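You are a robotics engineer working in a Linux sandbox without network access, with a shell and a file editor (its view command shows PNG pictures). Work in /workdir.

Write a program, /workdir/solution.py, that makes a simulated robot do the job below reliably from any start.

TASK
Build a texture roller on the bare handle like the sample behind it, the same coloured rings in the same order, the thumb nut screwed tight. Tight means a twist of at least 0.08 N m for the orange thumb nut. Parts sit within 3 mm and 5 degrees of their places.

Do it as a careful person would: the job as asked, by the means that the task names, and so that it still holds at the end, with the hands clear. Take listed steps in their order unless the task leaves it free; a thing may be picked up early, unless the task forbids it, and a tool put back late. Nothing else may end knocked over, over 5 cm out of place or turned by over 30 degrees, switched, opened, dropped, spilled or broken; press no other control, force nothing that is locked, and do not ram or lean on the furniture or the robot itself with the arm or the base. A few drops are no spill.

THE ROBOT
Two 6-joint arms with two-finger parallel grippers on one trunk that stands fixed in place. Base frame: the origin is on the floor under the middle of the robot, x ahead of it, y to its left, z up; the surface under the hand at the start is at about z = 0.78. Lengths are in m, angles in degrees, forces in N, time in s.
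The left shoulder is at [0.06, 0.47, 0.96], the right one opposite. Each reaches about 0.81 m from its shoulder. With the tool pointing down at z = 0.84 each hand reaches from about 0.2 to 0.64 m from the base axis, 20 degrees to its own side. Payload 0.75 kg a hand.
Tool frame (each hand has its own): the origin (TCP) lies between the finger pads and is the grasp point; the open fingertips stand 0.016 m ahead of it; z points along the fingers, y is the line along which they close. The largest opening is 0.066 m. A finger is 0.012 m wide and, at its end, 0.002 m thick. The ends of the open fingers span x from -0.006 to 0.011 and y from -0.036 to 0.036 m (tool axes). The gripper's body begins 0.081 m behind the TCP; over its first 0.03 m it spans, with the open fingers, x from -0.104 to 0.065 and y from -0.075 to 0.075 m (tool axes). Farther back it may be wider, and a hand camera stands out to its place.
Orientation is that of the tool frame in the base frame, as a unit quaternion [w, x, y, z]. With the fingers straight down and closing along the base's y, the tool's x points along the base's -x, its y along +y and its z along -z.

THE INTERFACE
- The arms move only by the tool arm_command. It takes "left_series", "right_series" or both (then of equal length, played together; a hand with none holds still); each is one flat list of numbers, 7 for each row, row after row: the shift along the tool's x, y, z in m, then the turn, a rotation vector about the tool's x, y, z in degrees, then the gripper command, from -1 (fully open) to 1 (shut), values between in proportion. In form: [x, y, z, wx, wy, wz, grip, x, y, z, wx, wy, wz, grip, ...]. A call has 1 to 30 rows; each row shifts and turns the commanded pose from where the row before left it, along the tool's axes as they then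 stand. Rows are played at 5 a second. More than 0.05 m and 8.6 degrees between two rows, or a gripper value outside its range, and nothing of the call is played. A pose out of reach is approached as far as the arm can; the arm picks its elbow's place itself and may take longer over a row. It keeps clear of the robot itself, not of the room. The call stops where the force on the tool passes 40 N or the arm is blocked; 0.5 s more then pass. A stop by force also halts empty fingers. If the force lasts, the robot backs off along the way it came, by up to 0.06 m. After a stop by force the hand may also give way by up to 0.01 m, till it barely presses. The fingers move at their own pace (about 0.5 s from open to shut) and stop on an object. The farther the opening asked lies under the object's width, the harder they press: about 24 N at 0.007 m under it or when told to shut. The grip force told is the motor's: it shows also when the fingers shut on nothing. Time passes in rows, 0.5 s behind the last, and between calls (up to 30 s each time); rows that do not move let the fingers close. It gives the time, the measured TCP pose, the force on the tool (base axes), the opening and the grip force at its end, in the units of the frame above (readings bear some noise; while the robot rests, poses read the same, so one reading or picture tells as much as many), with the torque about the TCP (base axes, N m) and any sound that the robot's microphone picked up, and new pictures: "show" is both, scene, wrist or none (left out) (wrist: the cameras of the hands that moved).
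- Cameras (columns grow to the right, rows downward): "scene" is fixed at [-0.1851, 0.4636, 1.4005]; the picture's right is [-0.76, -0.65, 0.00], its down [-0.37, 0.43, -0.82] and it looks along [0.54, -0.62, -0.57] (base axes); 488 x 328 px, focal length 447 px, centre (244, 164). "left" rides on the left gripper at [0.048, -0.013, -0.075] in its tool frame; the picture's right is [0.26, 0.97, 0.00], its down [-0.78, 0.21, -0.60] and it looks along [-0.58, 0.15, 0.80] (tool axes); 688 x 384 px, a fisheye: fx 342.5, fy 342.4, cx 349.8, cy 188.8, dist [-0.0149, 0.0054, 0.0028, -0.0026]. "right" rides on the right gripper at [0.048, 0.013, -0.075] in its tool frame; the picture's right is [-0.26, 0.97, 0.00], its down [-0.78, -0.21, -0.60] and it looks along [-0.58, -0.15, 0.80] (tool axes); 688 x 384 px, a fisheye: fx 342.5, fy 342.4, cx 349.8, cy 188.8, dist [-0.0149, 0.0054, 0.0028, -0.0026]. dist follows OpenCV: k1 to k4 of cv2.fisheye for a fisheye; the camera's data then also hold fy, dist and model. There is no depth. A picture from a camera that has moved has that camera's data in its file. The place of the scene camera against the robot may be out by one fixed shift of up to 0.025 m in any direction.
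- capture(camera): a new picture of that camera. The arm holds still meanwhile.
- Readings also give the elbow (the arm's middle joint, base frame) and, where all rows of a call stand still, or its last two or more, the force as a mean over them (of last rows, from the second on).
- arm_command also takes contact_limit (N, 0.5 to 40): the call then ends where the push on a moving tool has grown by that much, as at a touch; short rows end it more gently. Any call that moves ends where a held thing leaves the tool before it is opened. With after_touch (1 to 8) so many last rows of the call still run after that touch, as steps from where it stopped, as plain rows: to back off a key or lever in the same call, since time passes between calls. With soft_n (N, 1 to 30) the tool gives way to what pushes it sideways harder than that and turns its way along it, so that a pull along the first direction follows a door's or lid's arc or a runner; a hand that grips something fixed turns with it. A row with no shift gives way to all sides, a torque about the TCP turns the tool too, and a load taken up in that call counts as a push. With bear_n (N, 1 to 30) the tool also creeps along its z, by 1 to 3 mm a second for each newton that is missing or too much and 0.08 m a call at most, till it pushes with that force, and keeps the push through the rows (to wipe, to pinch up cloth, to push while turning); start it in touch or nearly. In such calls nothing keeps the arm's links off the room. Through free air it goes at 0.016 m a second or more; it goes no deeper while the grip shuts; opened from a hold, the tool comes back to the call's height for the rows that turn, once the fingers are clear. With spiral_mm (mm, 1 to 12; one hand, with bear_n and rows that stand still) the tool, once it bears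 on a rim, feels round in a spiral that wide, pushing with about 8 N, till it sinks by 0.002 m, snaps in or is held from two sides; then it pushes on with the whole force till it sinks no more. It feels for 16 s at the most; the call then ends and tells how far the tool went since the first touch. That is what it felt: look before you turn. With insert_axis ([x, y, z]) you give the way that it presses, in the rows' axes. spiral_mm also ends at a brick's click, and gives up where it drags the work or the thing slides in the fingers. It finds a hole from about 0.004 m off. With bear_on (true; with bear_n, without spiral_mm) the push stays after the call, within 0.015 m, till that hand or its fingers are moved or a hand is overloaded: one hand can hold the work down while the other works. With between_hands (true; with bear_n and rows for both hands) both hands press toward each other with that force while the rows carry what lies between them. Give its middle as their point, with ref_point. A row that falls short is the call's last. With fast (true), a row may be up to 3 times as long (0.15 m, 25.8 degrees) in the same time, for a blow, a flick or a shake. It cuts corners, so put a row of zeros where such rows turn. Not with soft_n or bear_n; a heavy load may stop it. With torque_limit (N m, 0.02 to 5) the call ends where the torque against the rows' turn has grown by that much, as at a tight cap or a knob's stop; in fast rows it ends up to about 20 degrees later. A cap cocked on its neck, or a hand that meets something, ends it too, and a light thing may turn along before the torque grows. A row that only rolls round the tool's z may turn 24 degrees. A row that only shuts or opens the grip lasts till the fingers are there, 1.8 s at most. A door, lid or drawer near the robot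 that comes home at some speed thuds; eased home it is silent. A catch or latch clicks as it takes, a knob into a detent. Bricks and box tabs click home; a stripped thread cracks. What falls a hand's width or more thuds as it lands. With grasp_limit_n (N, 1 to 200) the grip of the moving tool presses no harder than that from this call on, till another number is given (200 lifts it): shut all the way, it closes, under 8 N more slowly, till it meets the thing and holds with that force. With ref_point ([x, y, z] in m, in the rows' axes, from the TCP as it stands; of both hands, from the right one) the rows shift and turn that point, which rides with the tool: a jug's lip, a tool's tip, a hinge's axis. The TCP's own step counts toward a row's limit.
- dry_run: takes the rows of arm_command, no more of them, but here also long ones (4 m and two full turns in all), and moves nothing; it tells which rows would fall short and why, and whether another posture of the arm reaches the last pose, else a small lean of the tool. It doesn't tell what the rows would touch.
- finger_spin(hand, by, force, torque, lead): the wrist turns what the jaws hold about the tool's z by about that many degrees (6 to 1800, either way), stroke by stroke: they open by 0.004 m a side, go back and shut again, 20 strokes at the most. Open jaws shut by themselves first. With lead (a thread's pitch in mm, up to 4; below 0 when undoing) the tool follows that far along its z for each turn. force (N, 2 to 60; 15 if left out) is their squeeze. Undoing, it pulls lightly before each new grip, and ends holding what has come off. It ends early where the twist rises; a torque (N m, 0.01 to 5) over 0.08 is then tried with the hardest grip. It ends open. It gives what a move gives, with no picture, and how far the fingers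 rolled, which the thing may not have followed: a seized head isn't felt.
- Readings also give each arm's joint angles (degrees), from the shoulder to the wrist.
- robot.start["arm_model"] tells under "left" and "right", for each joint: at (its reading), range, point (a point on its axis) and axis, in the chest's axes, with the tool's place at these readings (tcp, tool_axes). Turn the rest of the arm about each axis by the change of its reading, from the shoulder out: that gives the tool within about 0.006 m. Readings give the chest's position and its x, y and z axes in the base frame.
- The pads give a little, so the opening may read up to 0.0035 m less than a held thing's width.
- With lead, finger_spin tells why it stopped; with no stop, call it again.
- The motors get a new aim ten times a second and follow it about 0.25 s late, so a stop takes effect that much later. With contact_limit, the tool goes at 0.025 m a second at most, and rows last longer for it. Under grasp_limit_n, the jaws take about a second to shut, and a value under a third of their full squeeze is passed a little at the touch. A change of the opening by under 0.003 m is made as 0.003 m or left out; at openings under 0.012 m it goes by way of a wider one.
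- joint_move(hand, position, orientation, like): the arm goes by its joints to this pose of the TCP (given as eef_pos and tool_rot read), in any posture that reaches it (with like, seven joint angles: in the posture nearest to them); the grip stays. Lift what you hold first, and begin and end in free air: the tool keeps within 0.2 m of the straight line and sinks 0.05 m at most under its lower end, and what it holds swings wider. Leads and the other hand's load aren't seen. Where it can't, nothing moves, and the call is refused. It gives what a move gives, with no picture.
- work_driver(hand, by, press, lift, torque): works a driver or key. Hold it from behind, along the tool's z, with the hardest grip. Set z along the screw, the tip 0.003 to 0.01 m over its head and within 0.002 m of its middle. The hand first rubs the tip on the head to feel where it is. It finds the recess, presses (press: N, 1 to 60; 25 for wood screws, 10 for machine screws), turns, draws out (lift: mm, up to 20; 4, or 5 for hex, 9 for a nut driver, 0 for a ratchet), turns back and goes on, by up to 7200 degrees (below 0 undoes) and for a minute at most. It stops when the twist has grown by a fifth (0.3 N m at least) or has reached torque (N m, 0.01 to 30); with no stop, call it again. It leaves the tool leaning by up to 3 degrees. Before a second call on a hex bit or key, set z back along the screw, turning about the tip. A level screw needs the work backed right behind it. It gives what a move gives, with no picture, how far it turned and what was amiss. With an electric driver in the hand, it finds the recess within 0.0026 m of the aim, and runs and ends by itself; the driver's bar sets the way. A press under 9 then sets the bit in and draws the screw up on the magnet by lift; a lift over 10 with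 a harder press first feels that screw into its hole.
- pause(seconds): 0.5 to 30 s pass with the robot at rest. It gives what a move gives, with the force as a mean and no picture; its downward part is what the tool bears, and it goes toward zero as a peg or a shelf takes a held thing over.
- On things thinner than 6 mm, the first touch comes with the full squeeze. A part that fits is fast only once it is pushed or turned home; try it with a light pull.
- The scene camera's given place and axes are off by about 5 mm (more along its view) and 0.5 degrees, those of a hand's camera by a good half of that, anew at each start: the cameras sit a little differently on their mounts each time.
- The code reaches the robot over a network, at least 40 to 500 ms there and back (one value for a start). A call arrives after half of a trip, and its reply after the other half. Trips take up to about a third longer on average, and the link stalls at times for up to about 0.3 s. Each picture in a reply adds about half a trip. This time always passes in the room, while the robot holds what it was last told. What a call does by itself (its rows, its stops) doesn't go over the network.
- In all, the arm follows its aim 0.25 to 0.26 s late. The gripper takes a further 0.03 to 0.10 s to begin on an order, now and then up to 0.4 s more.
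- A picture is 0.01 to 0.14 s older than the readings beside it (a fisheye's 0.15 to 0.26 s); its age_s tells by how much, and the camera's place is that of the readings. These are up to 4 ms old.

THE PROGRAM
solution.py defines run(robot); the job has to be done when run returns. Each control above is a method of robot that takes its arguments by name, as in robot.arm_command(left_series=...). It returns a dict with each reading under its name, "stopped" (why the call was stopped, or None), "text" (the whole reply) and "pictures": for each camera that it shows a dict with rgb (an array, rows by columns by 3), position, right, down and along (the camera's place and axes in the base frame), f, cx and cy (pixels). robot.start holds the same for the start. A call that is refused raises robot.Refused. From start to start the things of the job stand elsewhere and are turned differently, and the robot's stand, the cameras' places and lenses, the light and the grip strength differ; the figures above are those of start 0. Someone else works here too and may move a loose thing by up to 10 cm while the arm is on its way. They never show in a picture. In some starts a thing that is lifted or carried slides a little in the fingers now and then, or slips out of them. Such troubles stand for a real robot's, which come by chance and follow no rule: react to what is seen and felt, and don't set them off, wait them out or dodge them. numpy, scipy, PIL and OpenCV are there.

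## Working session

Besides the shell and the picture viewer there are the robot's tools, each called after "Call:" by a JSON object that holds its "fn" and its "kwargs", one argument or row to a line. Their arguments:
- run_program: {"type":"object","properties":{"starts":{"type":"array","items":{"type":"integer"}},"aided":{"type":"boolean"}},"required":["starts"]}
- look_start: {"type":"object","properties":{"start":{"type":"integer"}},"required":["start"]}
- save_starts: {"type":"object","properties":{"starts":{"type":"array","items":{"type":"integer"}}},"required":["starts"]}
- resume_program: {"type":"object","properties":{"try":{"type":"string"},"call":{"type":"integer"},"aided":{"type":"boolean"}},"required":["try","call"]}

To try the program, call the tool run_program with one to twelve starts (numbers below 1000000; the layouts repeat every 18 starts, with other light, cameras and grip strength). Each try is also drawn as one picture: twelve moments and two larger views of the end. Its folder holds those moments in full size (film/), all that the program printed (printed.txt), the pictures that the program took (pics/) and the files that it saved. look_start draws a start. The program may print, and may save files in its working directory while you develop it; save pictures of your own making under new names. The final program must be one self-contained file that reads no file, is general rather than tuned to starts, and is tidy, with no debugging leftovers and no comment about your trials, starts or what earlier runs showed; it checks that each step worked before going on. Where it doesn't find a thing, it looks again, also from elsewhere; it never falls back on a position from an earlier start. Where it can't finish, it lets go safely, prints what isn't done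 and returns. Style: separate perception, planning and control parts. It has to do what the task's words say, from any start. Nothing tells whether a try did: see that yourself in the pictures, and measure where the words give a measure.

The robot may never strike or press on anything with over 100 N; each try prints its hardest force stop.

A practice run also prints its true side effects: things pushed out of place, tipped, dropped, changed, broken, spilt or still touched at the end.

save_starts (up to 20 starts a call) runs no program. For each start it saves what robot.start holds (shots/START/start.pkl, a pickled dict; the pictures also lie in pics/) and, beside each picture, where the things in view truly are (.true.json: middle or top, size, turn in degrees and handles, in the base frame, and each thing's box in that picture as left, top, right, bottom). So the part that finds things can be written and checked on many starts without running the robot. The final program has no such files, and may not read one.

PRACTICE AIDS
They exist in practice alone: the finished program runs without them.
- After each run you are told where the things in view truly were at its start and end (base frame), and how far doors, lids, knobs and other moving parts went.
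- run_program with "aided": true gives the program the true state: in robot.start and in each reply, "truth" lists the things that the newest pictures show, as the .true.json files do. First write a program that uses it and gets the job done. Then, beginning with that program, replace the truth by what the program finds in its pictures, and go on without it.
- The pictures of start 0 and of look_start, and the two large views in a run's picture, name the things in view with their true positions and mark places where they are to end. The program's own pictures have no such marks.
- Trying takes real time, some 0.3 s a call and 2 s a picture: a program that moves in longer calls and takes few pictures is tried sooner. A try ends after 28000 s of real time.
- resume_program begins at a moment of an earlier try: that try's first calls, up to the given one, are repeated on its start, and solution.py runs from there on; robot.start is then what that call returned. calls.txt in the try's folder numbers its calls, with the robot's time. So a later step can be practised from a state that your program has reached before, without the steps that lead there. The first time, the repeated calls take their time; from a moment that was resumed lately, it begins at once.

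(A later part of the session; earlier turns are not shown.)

```bash
cd /workdir && cat src/4_finding.py
```

```text
# ----------------------------------------------------------------------------
# Perception: finding things and keeping track of them
# ----------------------------------------------------------------------------

class Shifted(Trouble):
    """The board does not show where it should."""


class Guess(NamedTuple):
    shape: Shape
    parent: object
    local: np.ndarray
    deviation: np.ndarray


class Part(Frame):
    """A loose part. Its parent is the board while it lies about, a tool while it is held, else the handle."""

    def __init__(self, scene, name):
        self.kind = KINDS[name]
        super().__init__(scene, name, self.kind.shapes[0])
        self.seat = None
        self.last_place = None
        self.ruled_out = []   # places where it has seemed to be, and could not be taken
        self.pedestals = [np.array(spot) * MM for owner, (spot, _) in PEDESTALS.items() if owner == name]

    @property
    def held(self):
        return isinstance(self.parent, ToolFrame)

    def adopt(self, guess):
        self.shape = guess.shape
        self.put(guess.parent, guess.local, guess.deviation)

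    def turned(self, parent, local, deviation):
        """Guesses at a pose: with either face up and at every yaw, where that shows."""
        yaws = np.arange(-45, 45, 7.5) * DEG if self.kind.square else [0.0]
        return [Guess(shape, parent, local @ upright(0, 0, 0, yaw), deviation)
                for shape, yaw in product(self.kind.shapes, yaws)]


class Eyes:
    """Keeps the scene up to date from the readings and from the cameras of both hands."""

    CELL = 3 * MM
    LIKELY, SURE, PLAIN = 0.45, 0.66, 0.8
    IN_HAND = np.r_[np.array([0.8, 0.6, 0.6]) * MM, np.array([1.0, 1.5, 3.0]) * DEG]
    SLID = np.r_[np.array([4.0, 1.0, 4.0]) * MM, np.array([3.0, 6.0, 6.0]) * DEG]

    def __init__(self, robot):
        self.robot = robot
        self.scene = scene = Scene()
        self.tools, self.cameras, self.unfitted = {}, {}, set(HANDS)
        for hand in HANDS:
            tool = self.tools[hand] = ToolFrame(scene, Chain(robot.start, hand), robot.start)
            data = robot.start['pictures'][hand]
            camera = pose(data['position'], nearest_rotation(np.c_[data['right'], data['down'], data['along']]))
            self.cameras[hand] = Frame(scene, 'camera')
            self.cameras[hand].put(tool, inverse(tool.read_pose) @ camera, spread(2, 4, 0.3, 0.3))
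        self.board = scene.add(Frame(scene, 'board', board_shape()))
        self.label = scene.add(Frame(scene, 'label', label_shape()))
        self.sample = scene.add(Frame(scene, 'sample', sample_shape([])))
        self.handle = scene.add(Frame(scene, 'handle', handle_shape()))
        self.fixture = [self.board, self.label, self.sample, self.handle]
        self.parts = {name: scene.add(Part(scene, name)) for name in KINDS}
        self.snags = []   # places where a finger has met something unseen

    def follow(self, reading):
        for tool in self.tools.values():
            tool.follow(reading)

    def view(self, hand, reply=None):
        """A new picture of a hand's camera, or the one that came with a reply."""
        reply = reply or self.robot.capture(camera=hand)
        view = View(self.scene, self.cameras[hand], Picture(reply['pictures'][hand]))
        opening = self.tools[hand].opening
        if hand in self.unfitted and opening > 60 * MM and view.fit_fingers(opening):
            self.unfitted.remove(hand)
        view.hide_fingers(opening)
        return view

    def look(self, hand, without=None):
        """Take a picture and fit the scene to it; parts that are not where they lay are forgotten."""
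        view, saved = self.view(hand), self.scene.save()
        while True:
            things = [thing for thing in self.scene.solids() if thing is not without]
            view.fit(things)
            if view.agreement(things) < 0.25:
                self.scene.restore(saved)
                return view
            looks = {thing: view.colour_likeness(thing) for thing in things if self.lies_about(thing)}
            gone = [part for part, likeness in looks.items() if likeness is not None and likeness < 0.27]
            if not gone:
                return view
            self.scene.restore(saved)
            for part in gone:
                self.lose(part)

    def lies_about(self, thing):
        return isinstance(thing, Part) and thing.parent is self.board

    def lose(self, part):
        if part.known:
            part.last_place = part.within(self.board)[:3, 3]
        part.forget()

    def level_handle(self):
        """After a touch the board may have crept, and the handle stands flat again within its cleats."""
        T = self.handle.relative
        self.board.loosen(spread(0.4, 0, 0, 0.08))
        self.handle.put(self.board, upright(T[0, 3], T[1, 3], 0, heading(T)), spread(0.8, 0.2, 0.15, 0.4))

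    # The fixture

    def find_fixture(self, view):
        """Find the board by its white label, and check it by the sample and the handle beside that."""
        scene, fixture = self.scene, self.fixture
        saved, former = scene.save(), [(thing.parent, thing.local) for thing in fixture]
        self.board.forget()
        for place in self.label_places(view):
            self.board.put(None, place @ upright(*np.multiply(LABEL_SPOT, -MM), 0), spread(40, 8, 0.1, 8))
            self.label.put(self.board, np.eye(4), spread(0.05, 0.05, 0.01, 0.01))
            self.sample.put(self.board, upright(*np.multiply(SAMPLE_SPOT, MM), 0), spread(0.7, 0.2, 0.2, 1))
            self.handle.put(self.board, upright(*np.multiply(AXLE_SPOT, MM), 0), spread(0.7, 0.2, 0.2, 0.4))
            view.fit(fixture, self.label, 10)
            if self.shows_fixture(view) and view.agreement([self.sample]) > 0.55:
                return True
            scene.restore(saved)
        for thing, place in zip(fixture, former):
            thing.parent, thing.local = place
        return False

    def recognise_fixture(self, view):
        """Fit a first picture of the other hand, whose errors are still unknown, to the fixture."""
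        saved = self.scene.save()
        for first in (self.label, self.sample):
            view.fit(self.fixture, first, 120)
            if self.shows_fixture(view):
                return True
            self.scene.restore(saved)
        return False

    def shows_fixture(self, view):
        return view.agreement([self.label]) > 0.65 and view.agreement([self.board, self.handle]) > 0.35

    def misses_fixture(self, view):
        """Whether much of the fixture should be in the picture, and is not."""
        expected = sum(outline.weights.sum() for outline in view.outlines(self.fixture))
        return expected > 80 and view.agreement(self.fixture) < 0.25

    def label_places(self, view):
        x, y = np.meshgrid(np.arange(0.15, 0.8, self.CELL), np.arange(-0.5, 0.5, self.CELL), indexing='ij')
        world = np.dstack([x, y, np.full_like(x, TABLE_HEIGHT + BOARD_THICKNESS * MM)])
        plan = view.plan_of('white', world)
        cells = np.moveaxis(np.mgrid[-22:23, -22:23], 0, -1) * self.CELL / MM
        yaws, scores = np.arange(-90, 90, 5) * DEG, []
        for yaw in yaws:
            outside = (np.abs(cells @ rotation(UP * yaw)[:2, :2]) - np.array(LABEL_SIZE) / 2).max(-1)
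            scores.append(stands_out(plan, outside < 0, (outside > 2) & (outside < 12)))
        return [upright(*world[row, column], yaws[k] + flip)
                for k, row, column in peaks(np.array(scores), 0.2, 10, 4) for flip in (0, np.pi)]

    def read_rings(self, view, axle):
        """The colours of the rings on the sample or the handle, bottom first; None if any is in doubt."""
        eye = view.camera.within(axle)[:3, 3]
        angles = np.arctan2(eye[1], eye[0]) + np.linspace(-0.8, 0.8, 15)
        order = []
        for seat in RING_SEATS:
            wall = [(23.3 * np.cos(a), 23.3 * np.sin(a), seat + z) for a, z in product(angles, (4.5, 6.5, 8.5))]
            world = transform(axle.pose, np.array(wall) * MM)
            pixels = view.pixels(world[view.sees(world)])
            if len(pixels) < 20:
                return None
            votes = {colour: (view.picture.likeness(pixels, colour) > 0.5).mean() for colour in RING_OUTLINES}
            order.append(max(votes, key=votes.get))
            if votes[order[-1]] < max(0.5, 0.7 * sum(votes.values())):
                return None
        return order if len(set(order)) == len(order) else None

    # Loose parts

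    def take_stock(self, view):
        """Look for the parts whose places are unknown; those with a pedestal only there."""
        for name in (*RING_OUTLINES, 'nut', 'disc', 'washer', 'core'):
            part = self.parts[name]
            if not part.known:
                places = part.pedestals or self.likely_places(view, part)
                self.choose(view, part, [self.standing(part, place) for place in places], self.SURE)

    def find(self, view, part, least):
        """Search the whole picture for a part, in any attitude."""
        self.lose(part)
        places = part.pedestals + self.likely_places(view, part)
        about = (guesses(part, at) for guesses, at in product((self.standing, self.toppled, self.propped), places))
        return self.choose(view, part, chain(self.on_axle(part), about), least, 0.1)

    def watch(self, hand, part, least=LIKELY):
        """Take a picture and measure a part anew. Returns whether it is still near where it was."""
        view = self.look(hand, without=part)
        if self.misses_fixture(view):
            raise Shifted('the board is not where it was')
        parent, local = part.parent, part.relative
        if part.held:
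            former = Guess(part.shape, parent, local, self.IN_HAND)
            seen = self.choose(view, part, self.in_hand(part), least, 0.2)
            if not seen:
                part.adopt(former)
            return seen
        if parent is self.handle:
            return self.choose(view, part, self.on_axle(part), least, 0.1)
        groups = [self.standing(part, local[:3, 3], heading(local))] if lean(local) < 30 * DEG else []
        seen = self.choose(view, part, groups + self.rocked(part), least, 0.2)
        if seen:
            self.take_stock(view)
        return seen

    def choose(self, view, part, groups, least, margin=0.03):
        """Fit the most promising guesses of each group, and keep the best that the picture bears out.

        A later group has to beat an earlier one by the margin, a share of that one's belief.
        """
        scene, best = self.scene, None
        self.lose(part)
        saved = scene.save()
        for guesses in groups:
            least = best[0] * (1 + margin) if best else least
            if least > 1.05:
                break
            ratings = [self.rate(view, part, guess) for guess in guesses]
            for index in np.argsort(ratings)[::-1][:2]:
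                if ratings[index] > -0.12:
                    part.adopt(guesses[index])
                    view.fit([part])
                    belief = self.belief(view, part)
                    if belief > least and self.can_be_there(part):
                        best, least = (belief, guesses[index], scene.save()), belief + 0.02
                    scene.restore(saved)
        part.forget()
        if best:
            part.adopt(best[1])
            scene.restore(best[2])
        return part.known

    def rate(self, view, part, guess):
        part.adopt(guess)
        outlines = view.outlines([part])
        return outlines[0].slide(outlines[0].play(self.scene.cov)[1], 45)[0] if outlines else -1.0

    @staticmethod
    def belief(view, part):
        """How well the picture bears out a part's pose: near 1 for a good fit."""
        outlines = view.outlines([part])
        if not outlines:
            return 0.0
        edges = (outlines[0].agreement() - 0.6 / np.sqrt(outlines[0].weights.sum())) / part.kind.crispness
        likeness = view.colour_likeness(part)
        if likeness is None:
            return edges - (0.15 if part.kind.colour and not part.held else 0.0)
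        return edges - 3 * max(0.0, 0.42 - likeness)

    def can_be_there(self, part):
        """A part that lies about is neither within another thing, nor on the pedestal of another part."""
        if not self.lies_about(part):
            return True
        middle, points = (transform(part.relative, each) for each in (part.shape.middle, part.shape.points))
        barred = part.ruled_out + [spot for other in self.parts.values() if other is not part for spot in other.pedestals]
        if any(np.linalg.norm(spot[:2] - middle[:2]) < 7 * MM for spot in barred):
            return False
        gaps = [prism.distances(transform(self.board.within(other), points))
                for other in self.scene.solids() if other is not part for prism in other.shape.prisms]
        return np.min(gaps + [points[:, 2] - floor_height(points, -3 * MM)]) > -2.5 * MM

    def likely_places(self, view, part):
        """Places on the board or the table where a patch of the part's colour, or else a circle of its size, shows."""
        cell = self.CELL if part.kind.colour else 1 * MM
        x, y = np.meshgrid(np.arange(-0.17, 0.2, cell), np.arange(-0.56, 0.32, cell), indexing='ij')
        places = np.dstack([x, y, floor_height(np.dstack([x, y]))])
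        world = transform(self.board.pose, places + UP * min(part.shape.height, 7 * MM))
        radius = part.shape.width / 2 / cell
        if part.kind.colour:
            radii = np.hypot(*np.mgrid[-14:15, -14:15]) / radius
            scores = stands_out(view.plan_of(part.kind.colour, world), radii < 1, (radii > 1.1) & (radii < 1.7))
        else:
            scores = view.circles_in(world, radius) - 0.15
        return [places[peak] for peak in peaks(scores, 0.15, int(24 * MM / cell), 6)]

    def standing(self, part, place, yaw=0.0):
        """Guesses of a part that stands near a place, on its pedestal if there is one."""
        heights = np.unique([floor_height(place, margin) for margin in (-12 * MM, 12 * MM)])
        if any(np.linalg.norm(place[:2] - spot) < 9 * MM for spot in part.pedestals):
            heights = [PEDESTAL_HEIGHT * MM]
        return [guess for z in heights
                for guess in part.turned(self.board, upright(*place[:2], z, yaw), spread(3.5, 0.5, 0.5, 4))]

    def toppled(self, part, place):
        """Guesses of a part that lies on its side near a place."""
        if part.kind.lying is None:
            return []
        rest = part.shape.rested(rotation((0, part.kind.lying, 0)))
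        return [Guess(part.shape, self.board, upright(*place[:2], floor_height(place), yaw) @ rest, spread(8, 1, 2, 6))
                for yaw in np.arange(0, 360, 10) * DEG]

    def propped(self, part, place):
        """Guesses of a part that leans on something low near a place, or lies on top of it."""
        return [guess for lift in (5 * MM, 13 * MM) for guess in part.turned(
            self.board, upright(*place[:2], floor_height(place) + lift), spread(7, 3, 10, 4))]

    def rocked(self, part):
        """Guesses of a part that is not flat on the floor: first about as it was, then leaning otherwise."""
        local, middle = part.relative, pose(part.shape.middle)
        tilts = [[np.zeros(3)], np.c_[circle(2, 8), np.zeros(8)] * 18 * DEG]
        return [[Guess(part.shape, self.board, local @ middle @ pose(R=rotation(tilt)) @ inverse(middle), spread(3, 3, 6, 4))
                 for tilt in group] for group in tilts]

    def on_axle(self, part):
        """Guesses of a part on the axle: first home, then stuck on the way."""
        if part.seat is None:
            return []
        home = part.seat + part.kind.thread + 1 * MM
        kinds = [(np.arange(part.seat, home, 3 * MM), spread(0.7, 1.5 if part.kind.thread else 0.4, 1.5, 4)),
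                 (np.arange(home + 2 * MM, AXLE_TOP + 2 * MM, 3 * MM), spread(0.7, 1.5, 3, 4))]
        return [[guess for height in heights for guess in part.turned(self.handle, upright(0, 0, height), deviation)]
                for heights, deviation in kinds]

    def in_hand(self, part):
        """Guesses of a held part: first as it was, then slid or swung between the fingers."""
        tool, local = part.parent, part.relative
        swung = [[Guess(part.shape, tool, pose(FINGERTIP, rotation((0, angle, 0))) @ pose(-FINGERTIP) @ local, self.SLID)
                  for angle in np.array(angles) * DEG] for angles in ((0, -10, 10), (-30, -20, 20, 30))]
        return [part.turned(tool, local, self.IN_HAND), *swung]
```

```bash
cd /workdir && cat src/5_planning.py src/6_control.py
```

```text
# ----------------------------------------------------------------------------
# Planning
# ----------------------------------------------------------------------------

JOINT_MARGINS = np.array([3, 3, 10, 10, 10, 10]) * DEG


class Placement(NamedTuple):
    cost: float
    base: Frame         # the handle, or the board when the part is only set down
    place: np.ndarray   # the part's pose in that frame


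class Hold(NamedTuple):
    cost: float
    hand: str
    grip: np.ndarray    # the tool's pose in the part's frame


def cheapest(options):
    best = min(options, key=lambda option: option[0], default=(np.inf,))
    return best if np.isfinite(best[0]) else None


def outward_axis(tool, position):
    """A turn about this axis makes the fingers point away from the shoulder."""
    return unit(np.cross(position - tool.chain.shoulder, UP))


def stretch(tool, T):
    """The cost of a pose that needs a straight elbow or a leaning hand."""
    bend = tool.bend(T)
    if bend < 15 * DEG:
        return np.inf
    return (max(42 * DEG - bend, 0) / (10 * DEG)) ** 2 + (lean(T) / (20 * DEG)) ** 2


def strain(tool, T):
    """The cost of a pose for the whole arm; infinite near a joint's limit or a straight wrist."""
    cost = stretch(tool, T)
    q = tool.posture(T) if np.isfinite(cost) else None
    low, high = tool.chain.limits.T
    if q is None or (np.minimum(q - low, high - q) < JOINT_MARGINS).any() or q[4] < 20 * DEG:
        return np.inf
    return cost + (max(45 * DEG - q[4], 0) / (15 * DEG)) ** 2 + (q[3] / (45 * DEG)) ** 2 + (q[5] / (200 * DEG)) ** 2


class Routes:
    """Poses to look from, to rest in and to screw in, and the ways to them."""

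    DOWN_SIGHT = np.array([-35, 0, 185]) * MM
    SIDE_SIGHT = np.array([-140, 0, 110]) * MM
    HEADROOM = 32 * MM
    WOUND_BACK = -150 * DEG

    def __init__(self, eyes):
        self.eyes = eyes

    @staticmethod
    def rest(hand):
        side = 1 if hand == 'left' else -1
        return hand_pose((0.29, side * 0.38, 1.02), -side * 20 * DEG)

    def viewpoint(self, target, yaw=0.0, sight=DOWN_SIGHT, hands=HANDS):
        """The hand and the pose that best bring a point into a line of sight clear of the fingers."""
        options = []
        for hand, tilt in product(hands, np.arange(0, 31, 5) * DEG):
            tool = self.eyes.tools[hand]
            R = rotation(outward_axis(tool, target) * tilt) @ hand_pose(target, yaw)[:3, :3]
            ray = R @ sight
            T = pose(target + ray * sight[2] / ray[2], R)
            options.append((strain(tool, T), hand, T))
        best = cheapest(options)
        return best[1:] if best else None

    def viewpoints(self, targets, yaws=(0, 50, -50), **options):
        """Views of some points: first all from one side, then from the next."""
        for yaw, target in product(np.radians(yaws), targets):
            found = self.viewpoint(np.asarray(target), yaw, **options)
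            if found:
                yield found

    def spinner(self, tool, position):
        """The tool pointing down at a place, with its last joint wound back for a stroke."""
        T = hand_pose(position)
        q = tool.posture(T)
        return None if q is None else T @ upright(0, 0, 0, self.WOUND_BACK - tool.chain.roll_sense * q[5])

    def eased(self, tool, T):
        """The pose, leaned just as far as it takes to keep the elbow bent."""
        axis = outward_axis(tool, T[:3, 3])
        leaned = (displaced(T, np.r_[0, 0, 0, axis * angle]) for angle in np.arange(60) * DEG)
        return next((each for each in leaned if tool.bend(each) > 26 * DEG), T)

    def route(self, tool, goal):
        """Three legs of poses: up, across above everything that stands on the board, and down."""
        start, goal = tool.pose, self.eased(tool, goal)
        end = tool.posture(goal)
        if end is None:
            raise Trouble(f'the {tool.hand} hand cannot reach its goal')
        count = 1 + int(max(np.linalg.norm((goal - start)[:2, 3]) / (30 * MM), np.abs(end - tool.joints).max() / (7 * DEG)))
        turns = [(tool.parent.pose @ tool.chain.forward(q + tool.error)[0])[:3, :3]
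                 for q in np.linspace(tool.joints, end, count + 1)]
        points = np.vstack([*gripper_points(66 * MM)] + [
            transform(part.relative, part.shape.points) for part in self.eyes.parts.values() if part.parent is tool])
        floor = self.eyes.board.pose[2, 3] if self.eyes.board.known else TABLE_HEIGHT + 40 * MM
        across = []
        for position, R in zip(np.linspace(start[:3, 3], goal[:3, 3], count + 1), turns):
            lowest = position[2] + (points @ R[2]).min()
            across.append(raised(pose(position, R), max(0.0, floor + ROLLER_TOP + self.HEADROOM - lowest)))
        legs = self.plumb_line(start, across[0]), across[1:], self.plumb_line(across[-1], goal)
        return [[self.eased(tool, T) for T in leg] for leg in legs]

    def rise(self, tool, height):
        """One leg straight up."""
        return [[self.eased(tool, T) for T in self.plumb_line(tool.pose, raised(tool.pose, height))]]

    @staticmethod
    def plumb_line(start, end):
        return list(np.linspace(start, end, 2 + int(abs(end[2, 3] - start[2, 3]) / (18 * MM)))[1:])


class Handling:
    """Chooses how to hold one part and where to put it, as things stand now."""

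    YAWS = np.arange(0, 360, 15) * DEG
    QUARTERS = YAWS[::6]
    HOVER = 7 * MM
    DETOUR = 4.0

    def __init__(self, eyes, part):
        self.eyes, self.part, self.kind = eyes, part, part.kind
        self.obstacles = [(inverse(thing.pose), prism) for thing in eyes.scene.solids() if thing is not part
                          for prism in thing.shape.prisms if prism.solid is not None]
        self.into_board = inverse(eyes.board.pose)
        self._costs, self._spots = {}, {}

    def distances(self, points):
        return np.min([prism.distances(transform(into, points)) for into, prism in self.obstacles], 0)

    def heights(self, points, margin=0.0):
        local = transform(self.into_board, points)
        return local[:, 2] - floor_height(local, margin)

    def off_floor(self, T):
        """The pose, raised if the fingertips would be in the board or the table."""
        tips = transform(T, gripper_points(self.kind.opening)[0])
        return raised(T, max(0.0, 0.3 * MM - self.heights(tips, 3 * MM).min()))

    def cost(self, hand, T, rise):
        """The cost of coming straight down on a pose from some height, and of opening the fingers there."""
        key = hand, np.round(T, 4).tobytes()
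        if key not in self._costs:
            cost = strain(self.eyes.tools[hand], raised(T, rise))
            self._costs[key] = cost + self.crowding(T) + self.blindness(hand, T) if np.isfinite(cost) else cost
        return self._costs[key]

    def blindness(self, hand, T):
        """The cost of a camera that looks out over the board and not down on it."""
        from_plumb = np.arccos(-T[2, :3] @ self.eyes.cameras[hand].relative[:3, 2])
        return (max(from_plumb - 55 * DEG, 0) / (15 * DEG)) ** 2

    def crowding(self, T):
        fingers, body = (transform(T, points) for points in gripper_points(self.kind.opening))
        distances = self.distances(np.vstack([fingers, body]))
        finger_room = distances[:len(fingers)].min()
        off_base = np.maximum(body[:, 0] - BASE_FRONT, body[:, 2] - BASE_TOP)
        body_room = min(distances[len(fingers):].min(), self.heights(body).min(), off_base.min())
        if finger_room < 0.8 * MM or body_room < 4 * MM:
            return np.inf
        snagged = sum(np.linalg.norm(fingers - snag, axis=1).min() < 12 * MM for snag in self.eyes.snags)
        return (3 * MM / finger_room) ** 2 + (12 * MM / body_room) ** 2 + 2 * snagged

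    def hold(self, near=None):
        """The hand and the grip that are best for both taking the part and putting it in its next place.

        A tool that is already `near` is kept as it stands unless that costs much more.
        """
        part, kind, best = self.part, self.kind, Hold(np.inf, None, None)
        pitches = np.arange(0, 41, 10) if lean(part.pose) < 45 * DEG else np.arange(40, 101, 5)
        for pitch, sign, yaw, hand in product(pitches * DEG, (1, -1), self.QUARTERS if kind.square else self.YAWS, HANDS):
            ideal = part.pose @ hand_pose(UP * kind.waist, yaw, sign * pitch) @ pose(UP * kind.bite - FINGERTIP)
            T = self.off_floor(ideal)
            cost = ((T - ideal)[2, 3] / (2 * MM)) ** 2
            if near:
                cost += 3 * min(np.linalg.norm(difference(T, near.pose)[3:]) / (45 * DEG) + (hand != near.hand), 1.0) ** 2
            if abs(T[2, 1]) > 0.35 or T[2, 2] > -0.5 or cost + stretch(self.eyes.tools[hand], T) >= best.cost:
                continue
            cost += self.cost(hand, T, 20 * MM)
            grip = inverse(part.pose) @ T
            placement = self.placement(hand, grip) if cost < best.cost else None
            if placement and cost + placement.cost < best.cost:
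                best = Hold(cost + placement.cost, hand, grip)
        if best.hand is None:
            raise Trouble(f'no hand can take the {part.name}')
        return best

    def placement(self, hand, grip):
        """On the axle if the hand gets there well with this grip, else where it can be taken up better."""
        direct = self.on_axle(hand, grip)
        if direct and direct.cost < self.DETOUR:
            return direct
        return cheapest(option for option in (direct, self.on_board(hand, grip)) if option)

    def on_axle(self, hand, grip):
        handle, core = self.eyes.handle, self.eyes.parts['core']
        keyed = self.kind.square and self.part is not core
        places = [upright(0, 0, self.kind.let_go, yaw)
                  for yaw in (heading(core.relative) + self.QUARTERS if keyed else self.YAWS)]
        rise = AXLE_TOP + self.HOVER - self.kind.let_go
        return cheapest(Placement(self.cost(hand, handle.pose @ place @ grip, rise), handle, place) for place in places)

    def on_board(self, hand, grip):
        board = self.eyes.board
        options = []
        for (onward, spot), yaw in product(self.free_spots(hand), self.YAWS):
            place = upright(*spot, yaw)
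            T = self.off_floor(board.pose @ place @ grip)
            options.append(Placement(self.DETOUR + onward + self.cost(hand, T, 20 * MM), board, place))
        return cheapest(options)

    def as_it_hangs(self, hand):
        """A place on the board for the part in its present attitude."""
        spot = self.free_spots(hand)[0][1]
        return Placement(np.inf, self.eyes.board, pose(spot) @ self.part.shape.rested(self.part.within(self.eyes.board)[:3, :3]))

    def free_spots(self, hand):
        """Bare spots of the board that this hand reaches, each with the cost of the way on to the axle."""
        if hand not in self._spots:
            board, label, tools = self.eyes.board, self.eyes.label, self.eyes.tools
            spots = np.array(list(product(np.arange(-96, 97, 12), np.arange(-240, 241, 12), [0]))) * MM
            world = transform(board.pose, spots)
            room = np.minimum(self.distances(world), label.shape.prisms[0].distances(spots)) - self.part.shape.width / 2
            axle = transform(self.eyes.handle.pose, UP * (AXLE_TOP + self.HOVER + self.kind.waist))
            last_leg = {each: self.reach(tools[each], axle, 25 * DEG) for each in HANDS}
            options = []
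            for spot, place, gap in zip(spots, world + UP * (self.kind.waist + 20 * MM), room):
                if gap > 8 * MM:
                    onward = min(self.reach(tools[each], place, 0) + last_leg[each] for each in HANDS) + (10 * MM / gap) ** 2
                    options.append((onward + self.reach(tools[hand], place, 25 * DEG), onward, spot))
            options.sort(key=lambda option: option[0])
            self._spots[hand] = [option[1:] for option in options[:4:3]]
        return self._spots[hand]

    @staticmethod
    def reach(tool, position, most):
        """The least stretch with which the fingertips get to a place, leaning no more than `most`."""
        axis = outward_axis(tool, position)
        return min(stretch(tool, pose(position, rotation(axis * tilt) @ DOWNWARD) @ pose(-FINGERTIP * UP))
                   for tilt in np.arange(0, most + DEG, 12 * DEG))


# ----------------------------------------------------------------------------
# Control
# ----------------------------------------------------------------------------

class HeldUp(Trouble):
    """Something is in the way of a hand."""


class Arm:
    """Moves one hand. Goals are true poses; commands are in the terms of the arm's readings."""

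    MOST_ROWS, ROW_SHIFT, ROW_TURN, WIDEST = 30, 35 * MM, 8 * DEG, 66 * MM
    SAG = 3 * MM          # about how far a free hand hangs below its command
    MOST_LEAD = 16 * MM   # a command farther below or beside the hand is more than friction can explain
    STILL = np.zeros(6)

    def __init__(self, robot, eyes, hand):
        self.robot, self.eyes, self.hand = robot, eyes, hand
        self.tool = eyes.tools[hand]
        self.command, self.grip = self.tool.read_pose, -1.0

    def send(self, steps, **options):
        """Play steps of the commanded pose along its own axes. Returns why the robot stopped, or None."""
        for first in range(0, len(steps), self.MOST_ROWS):
            some = steps[first:first + self.MOST_ROWS]
            rows = [[*step[:3], *np.degrees(step[3:]), self.grip] for step in some]
            try:
                reply = self.robot.arm_command(**{self.hand + '_series': np.ravel(rows).tolist()}, **options)
            except self.robot.Refused as refusal:
                raise Trouble(f'the robot refused a move: {refusal}') from refusal
            self.eyes.follow(reply)
            stopped = reply['stopped'] or ('a pose is out of reach' if 'out of reach' in reply['text'] else None)
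            if stopped:
                self.command = self.tool.read_pose
                return stopped
            for step in some:
                self.command = self.command @ step_pose(step)
        return None

    def play(self, *legs):
        """Go through some lists of commands, and pause after each list."""
        steps, last = [], self.command
        for leg in legs:
            for command in leg:
                start, d = last, difference(command, last)
                count = 1 + int(max(np.linalg.norm(d[:3]) / self.ROW_SHIFT, np.linalg.norm(d[3:]) / self.ROW_TURN))
                for k in range(1, count + 1):
                    T = displaced(start, d * k / count)
                    steps.append(difference(inverse(last) @ T, np.eye(4)))
                    last = T
            steps.append(self.STILL)
        stopped = self.send(steps)
        if stopped:
            raise Trouble(f'the {self.hand} arm was stopped: {stopped}')

    def aim(self, goal):
        """What the arm reads when its tool is truly at the goal."""
        q = self.tool.posture(goal)
        if q is None:
            raise Trouble(f'the {self.hand} hand cannot reach its goal')
        return self.tool.chain.forward(q)[0]

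    def follow(self, legs):
        self.play(*[[self.aim(T) for T in leg] for leg in legs])

    def shift(self, goal):
        """Go to a near goal in one move, keeping the lead that the command has over the arm."""
        self.play([displaced(self.command, difference(self.aim(goal), self.tool.read_pose))])

    def settle(self, goal, point=FINGERTIP, aside=1.0 * MM, above=1.0 * MM, below=3.0 * MM, slack=3.0 * MM):
        """Creep till a point of the tool is at its goal; it sinks only while it is in line above that.

        It has also arrived if it comes to rest on something, no more than `slack` too high.
        """
        for count in range(60):
            miss = transform(goal, point) - transform(self.tool.pose, point)
            step = 0.7 * difference(self.aim(goal), self.tool.read_pose)
            off = max(np.hypot(*miss[:2]) / aside, np.linalg.norm(step[3:]) / DEG) / (1 + count / 25)
            if off < 1 and -above < miss[2] < below:
                return
            if miss[2] >= below:
                step[2] = max(step[2], 3 * MM)
            else:
                step[2] = np.clip(step[2], -2.5 * MM, -1 * MM) if miss[2] <= -above and off < 1.5 else 0.0
            lead = (self.command - self.tool.read_pose)[:3, 3]
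            if max(-lead[2], np.hypot(*lead[:2])) > self.MOST_LEAD:
                self.play([self.tool.read_pose])
                if off < 1.5 and -slack < miss[2] < below:
                    return
                raise HeldUp(f'the {self.hand} hand is held up')
            self.play([displaced(self.command, step)])
        raise Trouble(f'the {self.hand} hand does not settle')

    def bear_down(self, depth):
        """Put the command so far below the hand, which presses the harder for it."""
        self.play([raised(self.command, (self.tool.read_pose - self.command)[2, 3] - depth)])

    def open_to(self, width=WIDEST):
        self.set_grip(max(-1.0, 1 - 2 * width / self.WIDEST))

    def shut(self):
        self.set_grip(1.0)

    def set_grip(self, grip):
        if grip != self.grip:
            self.grip = grip
            self.send([self.STILL] * 3)

    def holds(self, width):
        return self.grip == 1.0 and 0.8 * width - 2 * MM < self.tool.opening < 1.1 * width + 3 * MM

    @property
    def rolled(self):
        """The angle of the last joint, counted about the tool's z."""
        return self.tool.chain.roll_sense * self.tool.joints[5]

    def roll(self, angle, per_row, **options):
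        count = 1 + int(abs(angle) / per_row - 1e-6)
        return self.send([np.r_[0, 0, 0, 0, 0, angle / count]] * count, **options)

    def turn_about(self, point, angle):
        """Turn about a line along the tool's z through one of its points."""
        self.play([self.command @ upright(*point, angle) @ pose(-point)], [])
```

```bash
cd /workdir && cat src/7_job.py
```

```text
# ----------------------------------------------------------------------------
# The job
# ----------------------------------------------------------------------------

class Missing(Trouble):
    """Something has been looked for everywhere."""


class Job:
    SEARCH_SPOTS = np.array([(0, 170, 0), (-30, -20, 0), (-20, -290, 0), (70, -150, 0), (-90, -170, 0)]) * MM

    def __init__(self, robot):
        self.robot = robot
        self.eyes = Eyes(robot)
        self.routes = Routes(self.eyes)
        self.arms = {hand: Arm(robot, self.eyes, hand) for hand in HANDS}
        self.order = None
        self.to_do = ['read the sample', 'put on the core', 'put on the rings', 'put on the disc',
                      'put on the washer', 'put on the nut', 'tighten the nut']

    def run(self):
        try:
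            self.survey()
            self.to_do.pop(0)
            for names in (['core'], self.order, ['disc'], ['washer'], ['nut']):
                for name in names:
                    self.mount(self.eyes.parts[name])
                self.to_do.pop(0)
            self.tighten(self.eyes.parts['nut'])
            self.to_do.pop(0)
        except Trouble as trouble:
            print(f'Giving up, as {trouble}. Not done: {", ".join(self.to_do)}.')
        self.withdraw()

    # Getting about

    def travel(self, hand, goal):
        for other in HANDS:
            if other != hand:
                self.park(other)
        self.arms[hand].follow(self.routes.route(self.eyes.tools[hand], goal))

    def park(self, hand):
        arm, rest = self.arms[hand], self.routes.rest(hand)
        if np.linalg.norm((arm.tool.pose - rest)[:3, 3]) > 60 * MM:
            arm.follow(self.routes.route(arm.tool, rest))

    def visit(self, viewpoints):
        """Bring a camera to each of some viewpoints in turn, and give its hand."""
        for hand, T in viewpoints:
            try:
                self.travel(hand, T)
            except Trouble as trouble:
                print(f'Leaving out a view, as {trouble}.')
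                continue
            if not any(part.parent is self.eyes.tools[hand] for part in self.eyes.parts.values()):
                self.arms[hand].open_to()
            yield hand

    def withdraw(self):
        """Set down what is still held, and take both hands away."""
        steps = [partial(self.set_aside, part) for part in self.eyes.parts.values() if part.held]
        for hand, arm in self.arms.items():
            steps += [arm.open_to, partial(self.park, hand)]
        for step in steps:
            try:
                step()
            except Trouble as trouble:
                print(f'While withdrawing, {trouble}.')

    # Looking round

    def survey(self):
        """Find the fixture, learn the errors of both arms, read the sample, and see where the parts lie."""
        eyes = self.eyes
        if not any(map(eyes.find_fixture, [eyes.view(hand, self.robot.start) for hand in HANDS])):
            self.find_fixture()
        for hand, spot in (('left', self.SEARCH_SPOTS[0]), ('right', self.SEARCH_SPOTS[2])):
            self.calibrate(hand)
            if self.order is None:
                self.read_sample(hand)
            for _ in islice(self.visit(self.routes.viewpoints([transform(eyes.board.pose, spot)], hands=[hand])), 1):
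                eyes.take_stock(eyes.look(hand))
        if self.order is None:
            raise Missing('the colours of the sample cannot be read')
        for name, seat in [*SEATS.items(), *zip(self.order, RING_SEATS * MM)]:
            eyes.parts[name].seat = seat

    def find_fixture(self):
        eyes = self.eyes
        targets = [transform(eyes.label.pose, eyes.label.shape.middle)] if eyes.board.known else []
        targets += [(x, y, TABLE_HEIGHT) for y, x in product((0, 0.15, -0.15), (0.48, 0.4, 0.56))]
        for hand in self.visit(self.routes.viewpoints(targets, sight=1.5 * Routes.DOWN_SIGHT)):
            if eyes.find_fixture(eyes.view(hand)):
                return
        raise Missing('the board with the sample is nowhere in sight')

    def calibrate(self, hand):
        eyes = self.eyes
        targets = transform(eyes.board.pose, np.array([(20, -20, 0), (0, -60, 0)]) * MM)
        for _ in self.visit(self.routes.viewpoints(targets, sight=1.15 * Routes.DOWN_SIGHT, hands=[hand])):
            view = eyes.view(hand)
            if eyes.recognise_fixture(view):
                eyes.take_stock(view)
                return
        raise Missing(f'the {hand} camera does not recognise the board')

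    def read_sample(self, hand):
        """Read the sample's colours till two views agree."""
        eyes, readings = self.eyes, []
        middle = transform(eyes.sample.pose, eyes.sample.shape.middle)
        for _ in self.visit(self.routes.viewpoints([middle, middle + 25 * MM * UP], sight=Routes.SIDE_SIGHT, hands=[hand])):
            view = eyes.look(hand)
            order = eyes.read_rings(view, eyes.sample)
            eyes.take_stock(view)
            if order and order in readings:
                self.order, eyes.sample.shape = order, sample_shape(order)
                return
            readings.append(order)

    def search(self, part):
        """Look round from several sides: first for what is plain to see, at last also for the doubtful."""
        eyes = self.eyes
        spots = list(self.SEARCH_SPOTS)
        if part.last_place is not None:
            spots = sorted(spots + [part.last_place * [1, 1, 0]], key=lambda at: np.linalg.norm(at - part.last_place))
        for yaw, least in ((0, Eyes.PLAIN), (50, Eyes.PLAIN), (-50, Eyes.SURE), (0, Eyes.SURE)):
            for hand in self.visit(self.routes.viewpoints(transform(eyes.board.pose, spots), [yaw])):
                if eyes.find(eyes.look(hand), part, least) and self.confirm(part, least):
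                    return
            if least == Eyes.SURE:
                part.ruled_out.clear()
        raise Missing(f'the {part.name} is nowhere in sight')

    def confirm(self, part, least):
        """Whether a part that has just been found shows at the same place from another side."""
        before = part.within(self.eyes.board)[:3, 3]
        views = self.routes.viewpoints([part.pose[:3, 3]], yaws=(35, -35, 0))
        for hand in islice(self.visit(views), 1):
            seen = self.eyes.watch(hand, part, least)
            if not seen or np.linalg.norm(part.within(self.eyes.board)[:3, 3] - before) > 8 * MM:
                self.eyes.lose(part)
        return part.known

    # Mounting a part

    def mount(self, part):
        """Bring a part home on the axle, from wherever it is and whatever happens to it on the way."""
        picks = deliveries = 0
        for _ in range(30):
            if self.is_home(part):
                return
            with self.surviving():
                self.check_grip(part)
                if not part.known:
                    self.search(part)
                elif picks == 3 and not part.held:
                    picks = 0
                    self.eyes.lose(part)
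                    part.ruled_out.append(part.last_place)
                elif not part.held:
                    picks, deliveries = picks + 1, 0
                    self.pick(part)
                else:
                    picks, deliveries = 0, deliveries + 1
                    if deliveries > 1:
                        self.lift_and_look(part)
                    (self.deliver if deliveries <= 3 else self.set_aside)(part)
        raise Trouble(f'the {part.name} does not go on')

    @contextmanager
    def surviving(self):
        """A step that may go wrong without ending the job."""
        try:
            yield
        except Missing:
            raise
        except Trouble as trouble:
            print(f'Trying again, as {trouble}.')
            if isinstance(trouble, Shifted):
                self.find_fixture()

    def is_home(self, part):
        if part.parent is not self.eyes.handle:
            return False
        return part.relative[2, 3] < part.seat + part.kind.thread + 1.8 * MM and lean(part.relative) < 6 * DEG

    def check_grip(self, part):
        """Forget a part that has left the fingers."""
        if part.held and not self.arms[part.parent.hand].holds(part.kind.width):
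            self.eyes.lose(part)

    def lift_and_look(self, part):
        tool = part.parent
        lowest = transform(part.within(self.eyes.board), part.shape.points)[:, 2].min()
        self.arms[tool.hand].follow(self.routes.rise(tool, max(AXLE_TOP + 20 * MM - lowest, 0.0)))
        self.eyes.watch(tool.hand, part)

    def pick(self, part):
        eyes, kind = self.eyes, part.kind
        hold = Handling(eyes, part).hold()
        for _ in range(3):
            arm = self.arms[hold.hand]
            arm.open_to(kind.opening)
            hover = raised(part.pose @ hold.grip, 45 * MM)
            self.travel(hold.hand, hover)
            if not eyes.watch(hold.hand, part):
                raise Trouble(f'the {part.name} is no longer where it was')
            hold = Handling(eyes, part).hold(near=arm.tool)
            if hold.hand == arm.hand and self.is_above(arm.tool, part.pose @ hold.grip, 25 * DEG):
                break
        else:
            raise Trouble(f'the {part.name} looks different from each side')
        if self.is_home(part):
            return
        self.take(arm, part, part.pose @ hold.grip)

    @staticmethod
    def is_above(tool, goal, most_turn):
        d = difference(goal, tool.pose)
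        return np.hypot(*d[:2]) < 25 * MM and np.linalg.norm(d[3:]) < most_turn

    def take(self, arm, part, goal):
        """Come down on a part from just above it, and grip it."""
        eyes, kind = self.eyes, part.kind
        clear = max(transform(part.pose, part.shape.points)[:, 2]) + 6 * MM - transform(goal, FINGERTIP)[2]
        arm.shift(raised(goal, clear + 6 * MM))
        before = part.pose
        change = (part.pose - before)[:3] if eyes.watch(arm.hand, part) else np.ones((3, 4))
        if np.linalg.norm(change[:, 3]) > 6 * MM or np.linalg.norm(change[:, 2]) > 10 * DEG:
            raise Trouble(f'the {part.name} has moved')
        goal = pose(change[:, 3]) @ goal
        try:
            arm.settle(raised(goal, clear), aside=2 * MM, above=np.inf, below=4 * MM)
            arm.shift(raised(goal, 4 * MM))
            arm.settle(goal, aside=1.3 * MM, above=0.7 * MM, below=3 * MM, slack=2 * MM)
        except HeldUp:
            eyes.snags += [transform(arm.tool.pose, finger_points(FINGERTIP, side, kind.opening)) for side in (-1, 1)]
            raise
        arm.shut()
        if not arm.holds(kind.width):
            arm.open_to(kind.opening)
            raise Trouble(f'the fingers missed the {part.name}')
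        local = part.within(arm.tool)
        local[1, 3] -= transform(local, UP * kind.waist)[1]
        part.put(arm.tool, local, eyes.IN_HAND)

    def deliver(self, part):
        """Carry a held part to the axle or to a free spot, and put it there."""
        placement = Handling(self.eyes, part).placement(part.parent.hand, inverse(part.relative))
        if placement is None:
            raise Trouble(f'the {part.name} sits badly in the fingers')
        if placement.base is self.eyes.handle:
            self.thread_on(part, placement.place)
        else:
            self.set_down(part, placement.place)

    def set_aside(self, part):
        handling, hand = Handling(self.eyes, part), part.parent.hand
        self.set_down(part, (handling.on_board(hand, inverse(part.relative)) or handling.as_it_hangs(hand)).place)

    def set_down(self, part, place):
        eyes, arm = self.eyes, self.arms[part.parent.hand]

        def goal(height):
            return raised(Handling(eyes, part).off_floor(eyes.board.pose @ place @ inverse(part.relative)), height)

        self.travel(arm.hand, goal(25 * MM))
        eyes.watch(arm.hand, part)
        if not self.is_above(arm.tool, goal(0), 12 * DEG):
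            raise Trouble(f'the {part.name} has swung in the fingers')
        arm.settle(goal(15 * MM), aside=3 * MM, above=np.inf, below=6 * MM)
        arm.shift(goal(6 * MM))
        arm.settle(goal(0), aside=3 * MM, above=0.8 * MM, below=np.inf, slack=8 * MM)
        x, y, _ = part.within(eyes.board)[:3, 3]
        arm.open_to(part.kind.opening)
        part.put(eyes.board, pose((x, y, place[2, 3]), place[:3, :3]), spread(2, 0.5, 0.5, 3))

    def thread_on(self, part, place):
        """Line a held part up over the axle, lower it till the axle guides it, and let it slide home."""
        eyes, arm, kind = self.eyes, self.arms[part.parent.hand], part.kind
        yaw, hover = heading(place), AXLE_TOP + Handling.HOVER

        def goal(height):
            now = heading(part.within(eyes.handle))
            keyed = kind.square and part.name != 'core'
            wanted = now + wrap(heading(eyes.parts['core'].relative) - now, np.pi / 2) if keyed else now
            return eyes.handle.pose @ upright(0, 0, height, wanted) @ inverse(part.relative)

        def check():
            if not eyes.watch(arm.hand, part):
                raise Trouble(f'the {part.name} cannot be seen in the fingers')
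            return part.within(eyes.handle)

        self.travel(arm.hand, eyes.handle.pose @ upright(0, 0, hover + 14 * MM, yaw) @ inverse(part.relative))
        if lean(check()) > 20 * DEG:
            raise Trouble(f'the {part.name} has swung in the fingers')
        arm.shift(goal(hover + 4 * MM))
        for _ in range(3):
            arm.settle(goal(hover), part.relative[:3, 3], aside=0.8 * MM, above=1.5 * MM, below=4 * MM)
            now = check()
            if np.hypot(*now[:2, 3]) < 1.5 * MM and lean(now) < 3 * DEG:
                break
        arm.settle(goal(kind.let_go), part.relative[:3, 3], aside=1.0 * MM, above=0.5 * MM, below=np.inf)
        eyes.watch(arm.hand, part)
        now = part.within(eyes.handle)
        if np.hypot(*now[:2, 3]) > 3 * MM or now[2, 3] > kind.let_go + 3 * MM or lean(now) > 10 * DEG:
            raise Trouble(f'the {part.name} has not gone over the axle')
        arm.open_to(kind.opening)
        part.put(eyes.handle, upright(0, 0, part.seat + kind.thread, heading(now)), spread(0.5, 1, 1, 4))
        arm.follow(self.routes.rise(arm.tool, 30 * MM))
        eyes.level_handle()
        for other in eyes.parts.values():
            if other.parent is eyes.handle:
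                other.loosen(spread(0.2, 0.05, 0.1, 3 if other.kind.square else 0))
        eyes.watch(arm.hand, part)

    # The nut

    def tighten(self, nut):
        for _ in range(4):
            self.mount(nut)
            with self.surviving():
                self.screw_down(nut)
                return
        raise Trouble('the nut does not get tight')

    def screw_down(self, nut):
        """Run the nut down stroke by stroke, then turn it home in small steps while feeling the twist."""
        position = transform(nut.pose, UP * 19 * MM)
        arm = max(self.arms.values(), key=lambda each: each.tool.bend(hand_pose(position)))
        goal = self.routes.spinner(arm.tool, position)
        if goal is None:
            raise Trouble('no hand reaches the nut from straight above')
        arm.open_to(nut.kind.opening)
        self.travel(arm.hand, raised(goal, 30 * MM))
        self.watch_nut(arm, nut)
        arm.shift(raised(self.nut_grip(arm, nut, 0), 8 * MM))
        snug = False
        for _ in range(20):
            self.watch_nut(arm, nut)
            point = np.array([3.0 if snug else 0.5, 0, 0]) * MM
            with self.gripping(arm, nut, point):
                if not snug:
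                    snug = bool(arm.roll(-2 * Routes.WOUND_BACK, 10 * DEG, torque_limit=0.06))
                elif self.turn_home(arm, point):
                    break
                else:
                    snug = False
            arm.roll(Routes.WOUND_BACK - arm.rolled, 20 * DEG)
        else:
            raise Trouble('the nut does not get tight')
        self.watch_nut(arm, nut)
        if nut.relative[2, 3] > nut.seat + 2.5 * MM:
            raise Trouble('the nut has jammed above its seat')

    @contextmanager
    def gripping(self, arm, nut, point):
        """Hold the nut at a point of the tool, bearing down so that the loose handle stays in its cleats."""
        arm.settle(self.nut_grip(arm, nut, point[0]), aside=0.7 * MM, above=1.5 * MM, below=4.5 * MM)
        try:
            arm.shut()
            if not arm.holds(nut.kind.width):
                raise Trouble('the fingers missed the nut')
            arm.bear_down(5 * MM)
            yield
            arm.bear_down(-Arm.SAG)
        finally:
            arm.open_to(nut.kind.opening)

    def watch_nut(self, arm, nut):
        self.eyes.level_handle()
        if not self.eyes.watch(arm.hand, nut) or not self.is_home(nut):
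            raise Trouble('the nut has come off')

    def nut_grip(self, arm, nut, offset):
        """The tool upright over the nut at its present yaw, with the nut so far along its x."""
        position = transform(self.eyes.handle.pose, UP * (nut.relative[2, 3] + 19 * MM))
        return hand_pose(position, heading(arm.tool.pose) + np.pi) @ pose((-offset, 0, 0))

    @staticmethod
    def turn_home(arm, point):
        """Turn on in small steps till the nut is at its stop. Returns whether it got there."""
        firm = 0
        for _ in range(36):
            arm.turn_about(point, 3 * DEG)
            firm = firm + 1 if arm.tool.twist > 0.12 else 0
            if arm.tool.twist > 0.23 or firm > 10:
                return True
        return False


def run(robot):
    Job(robot).run()
```

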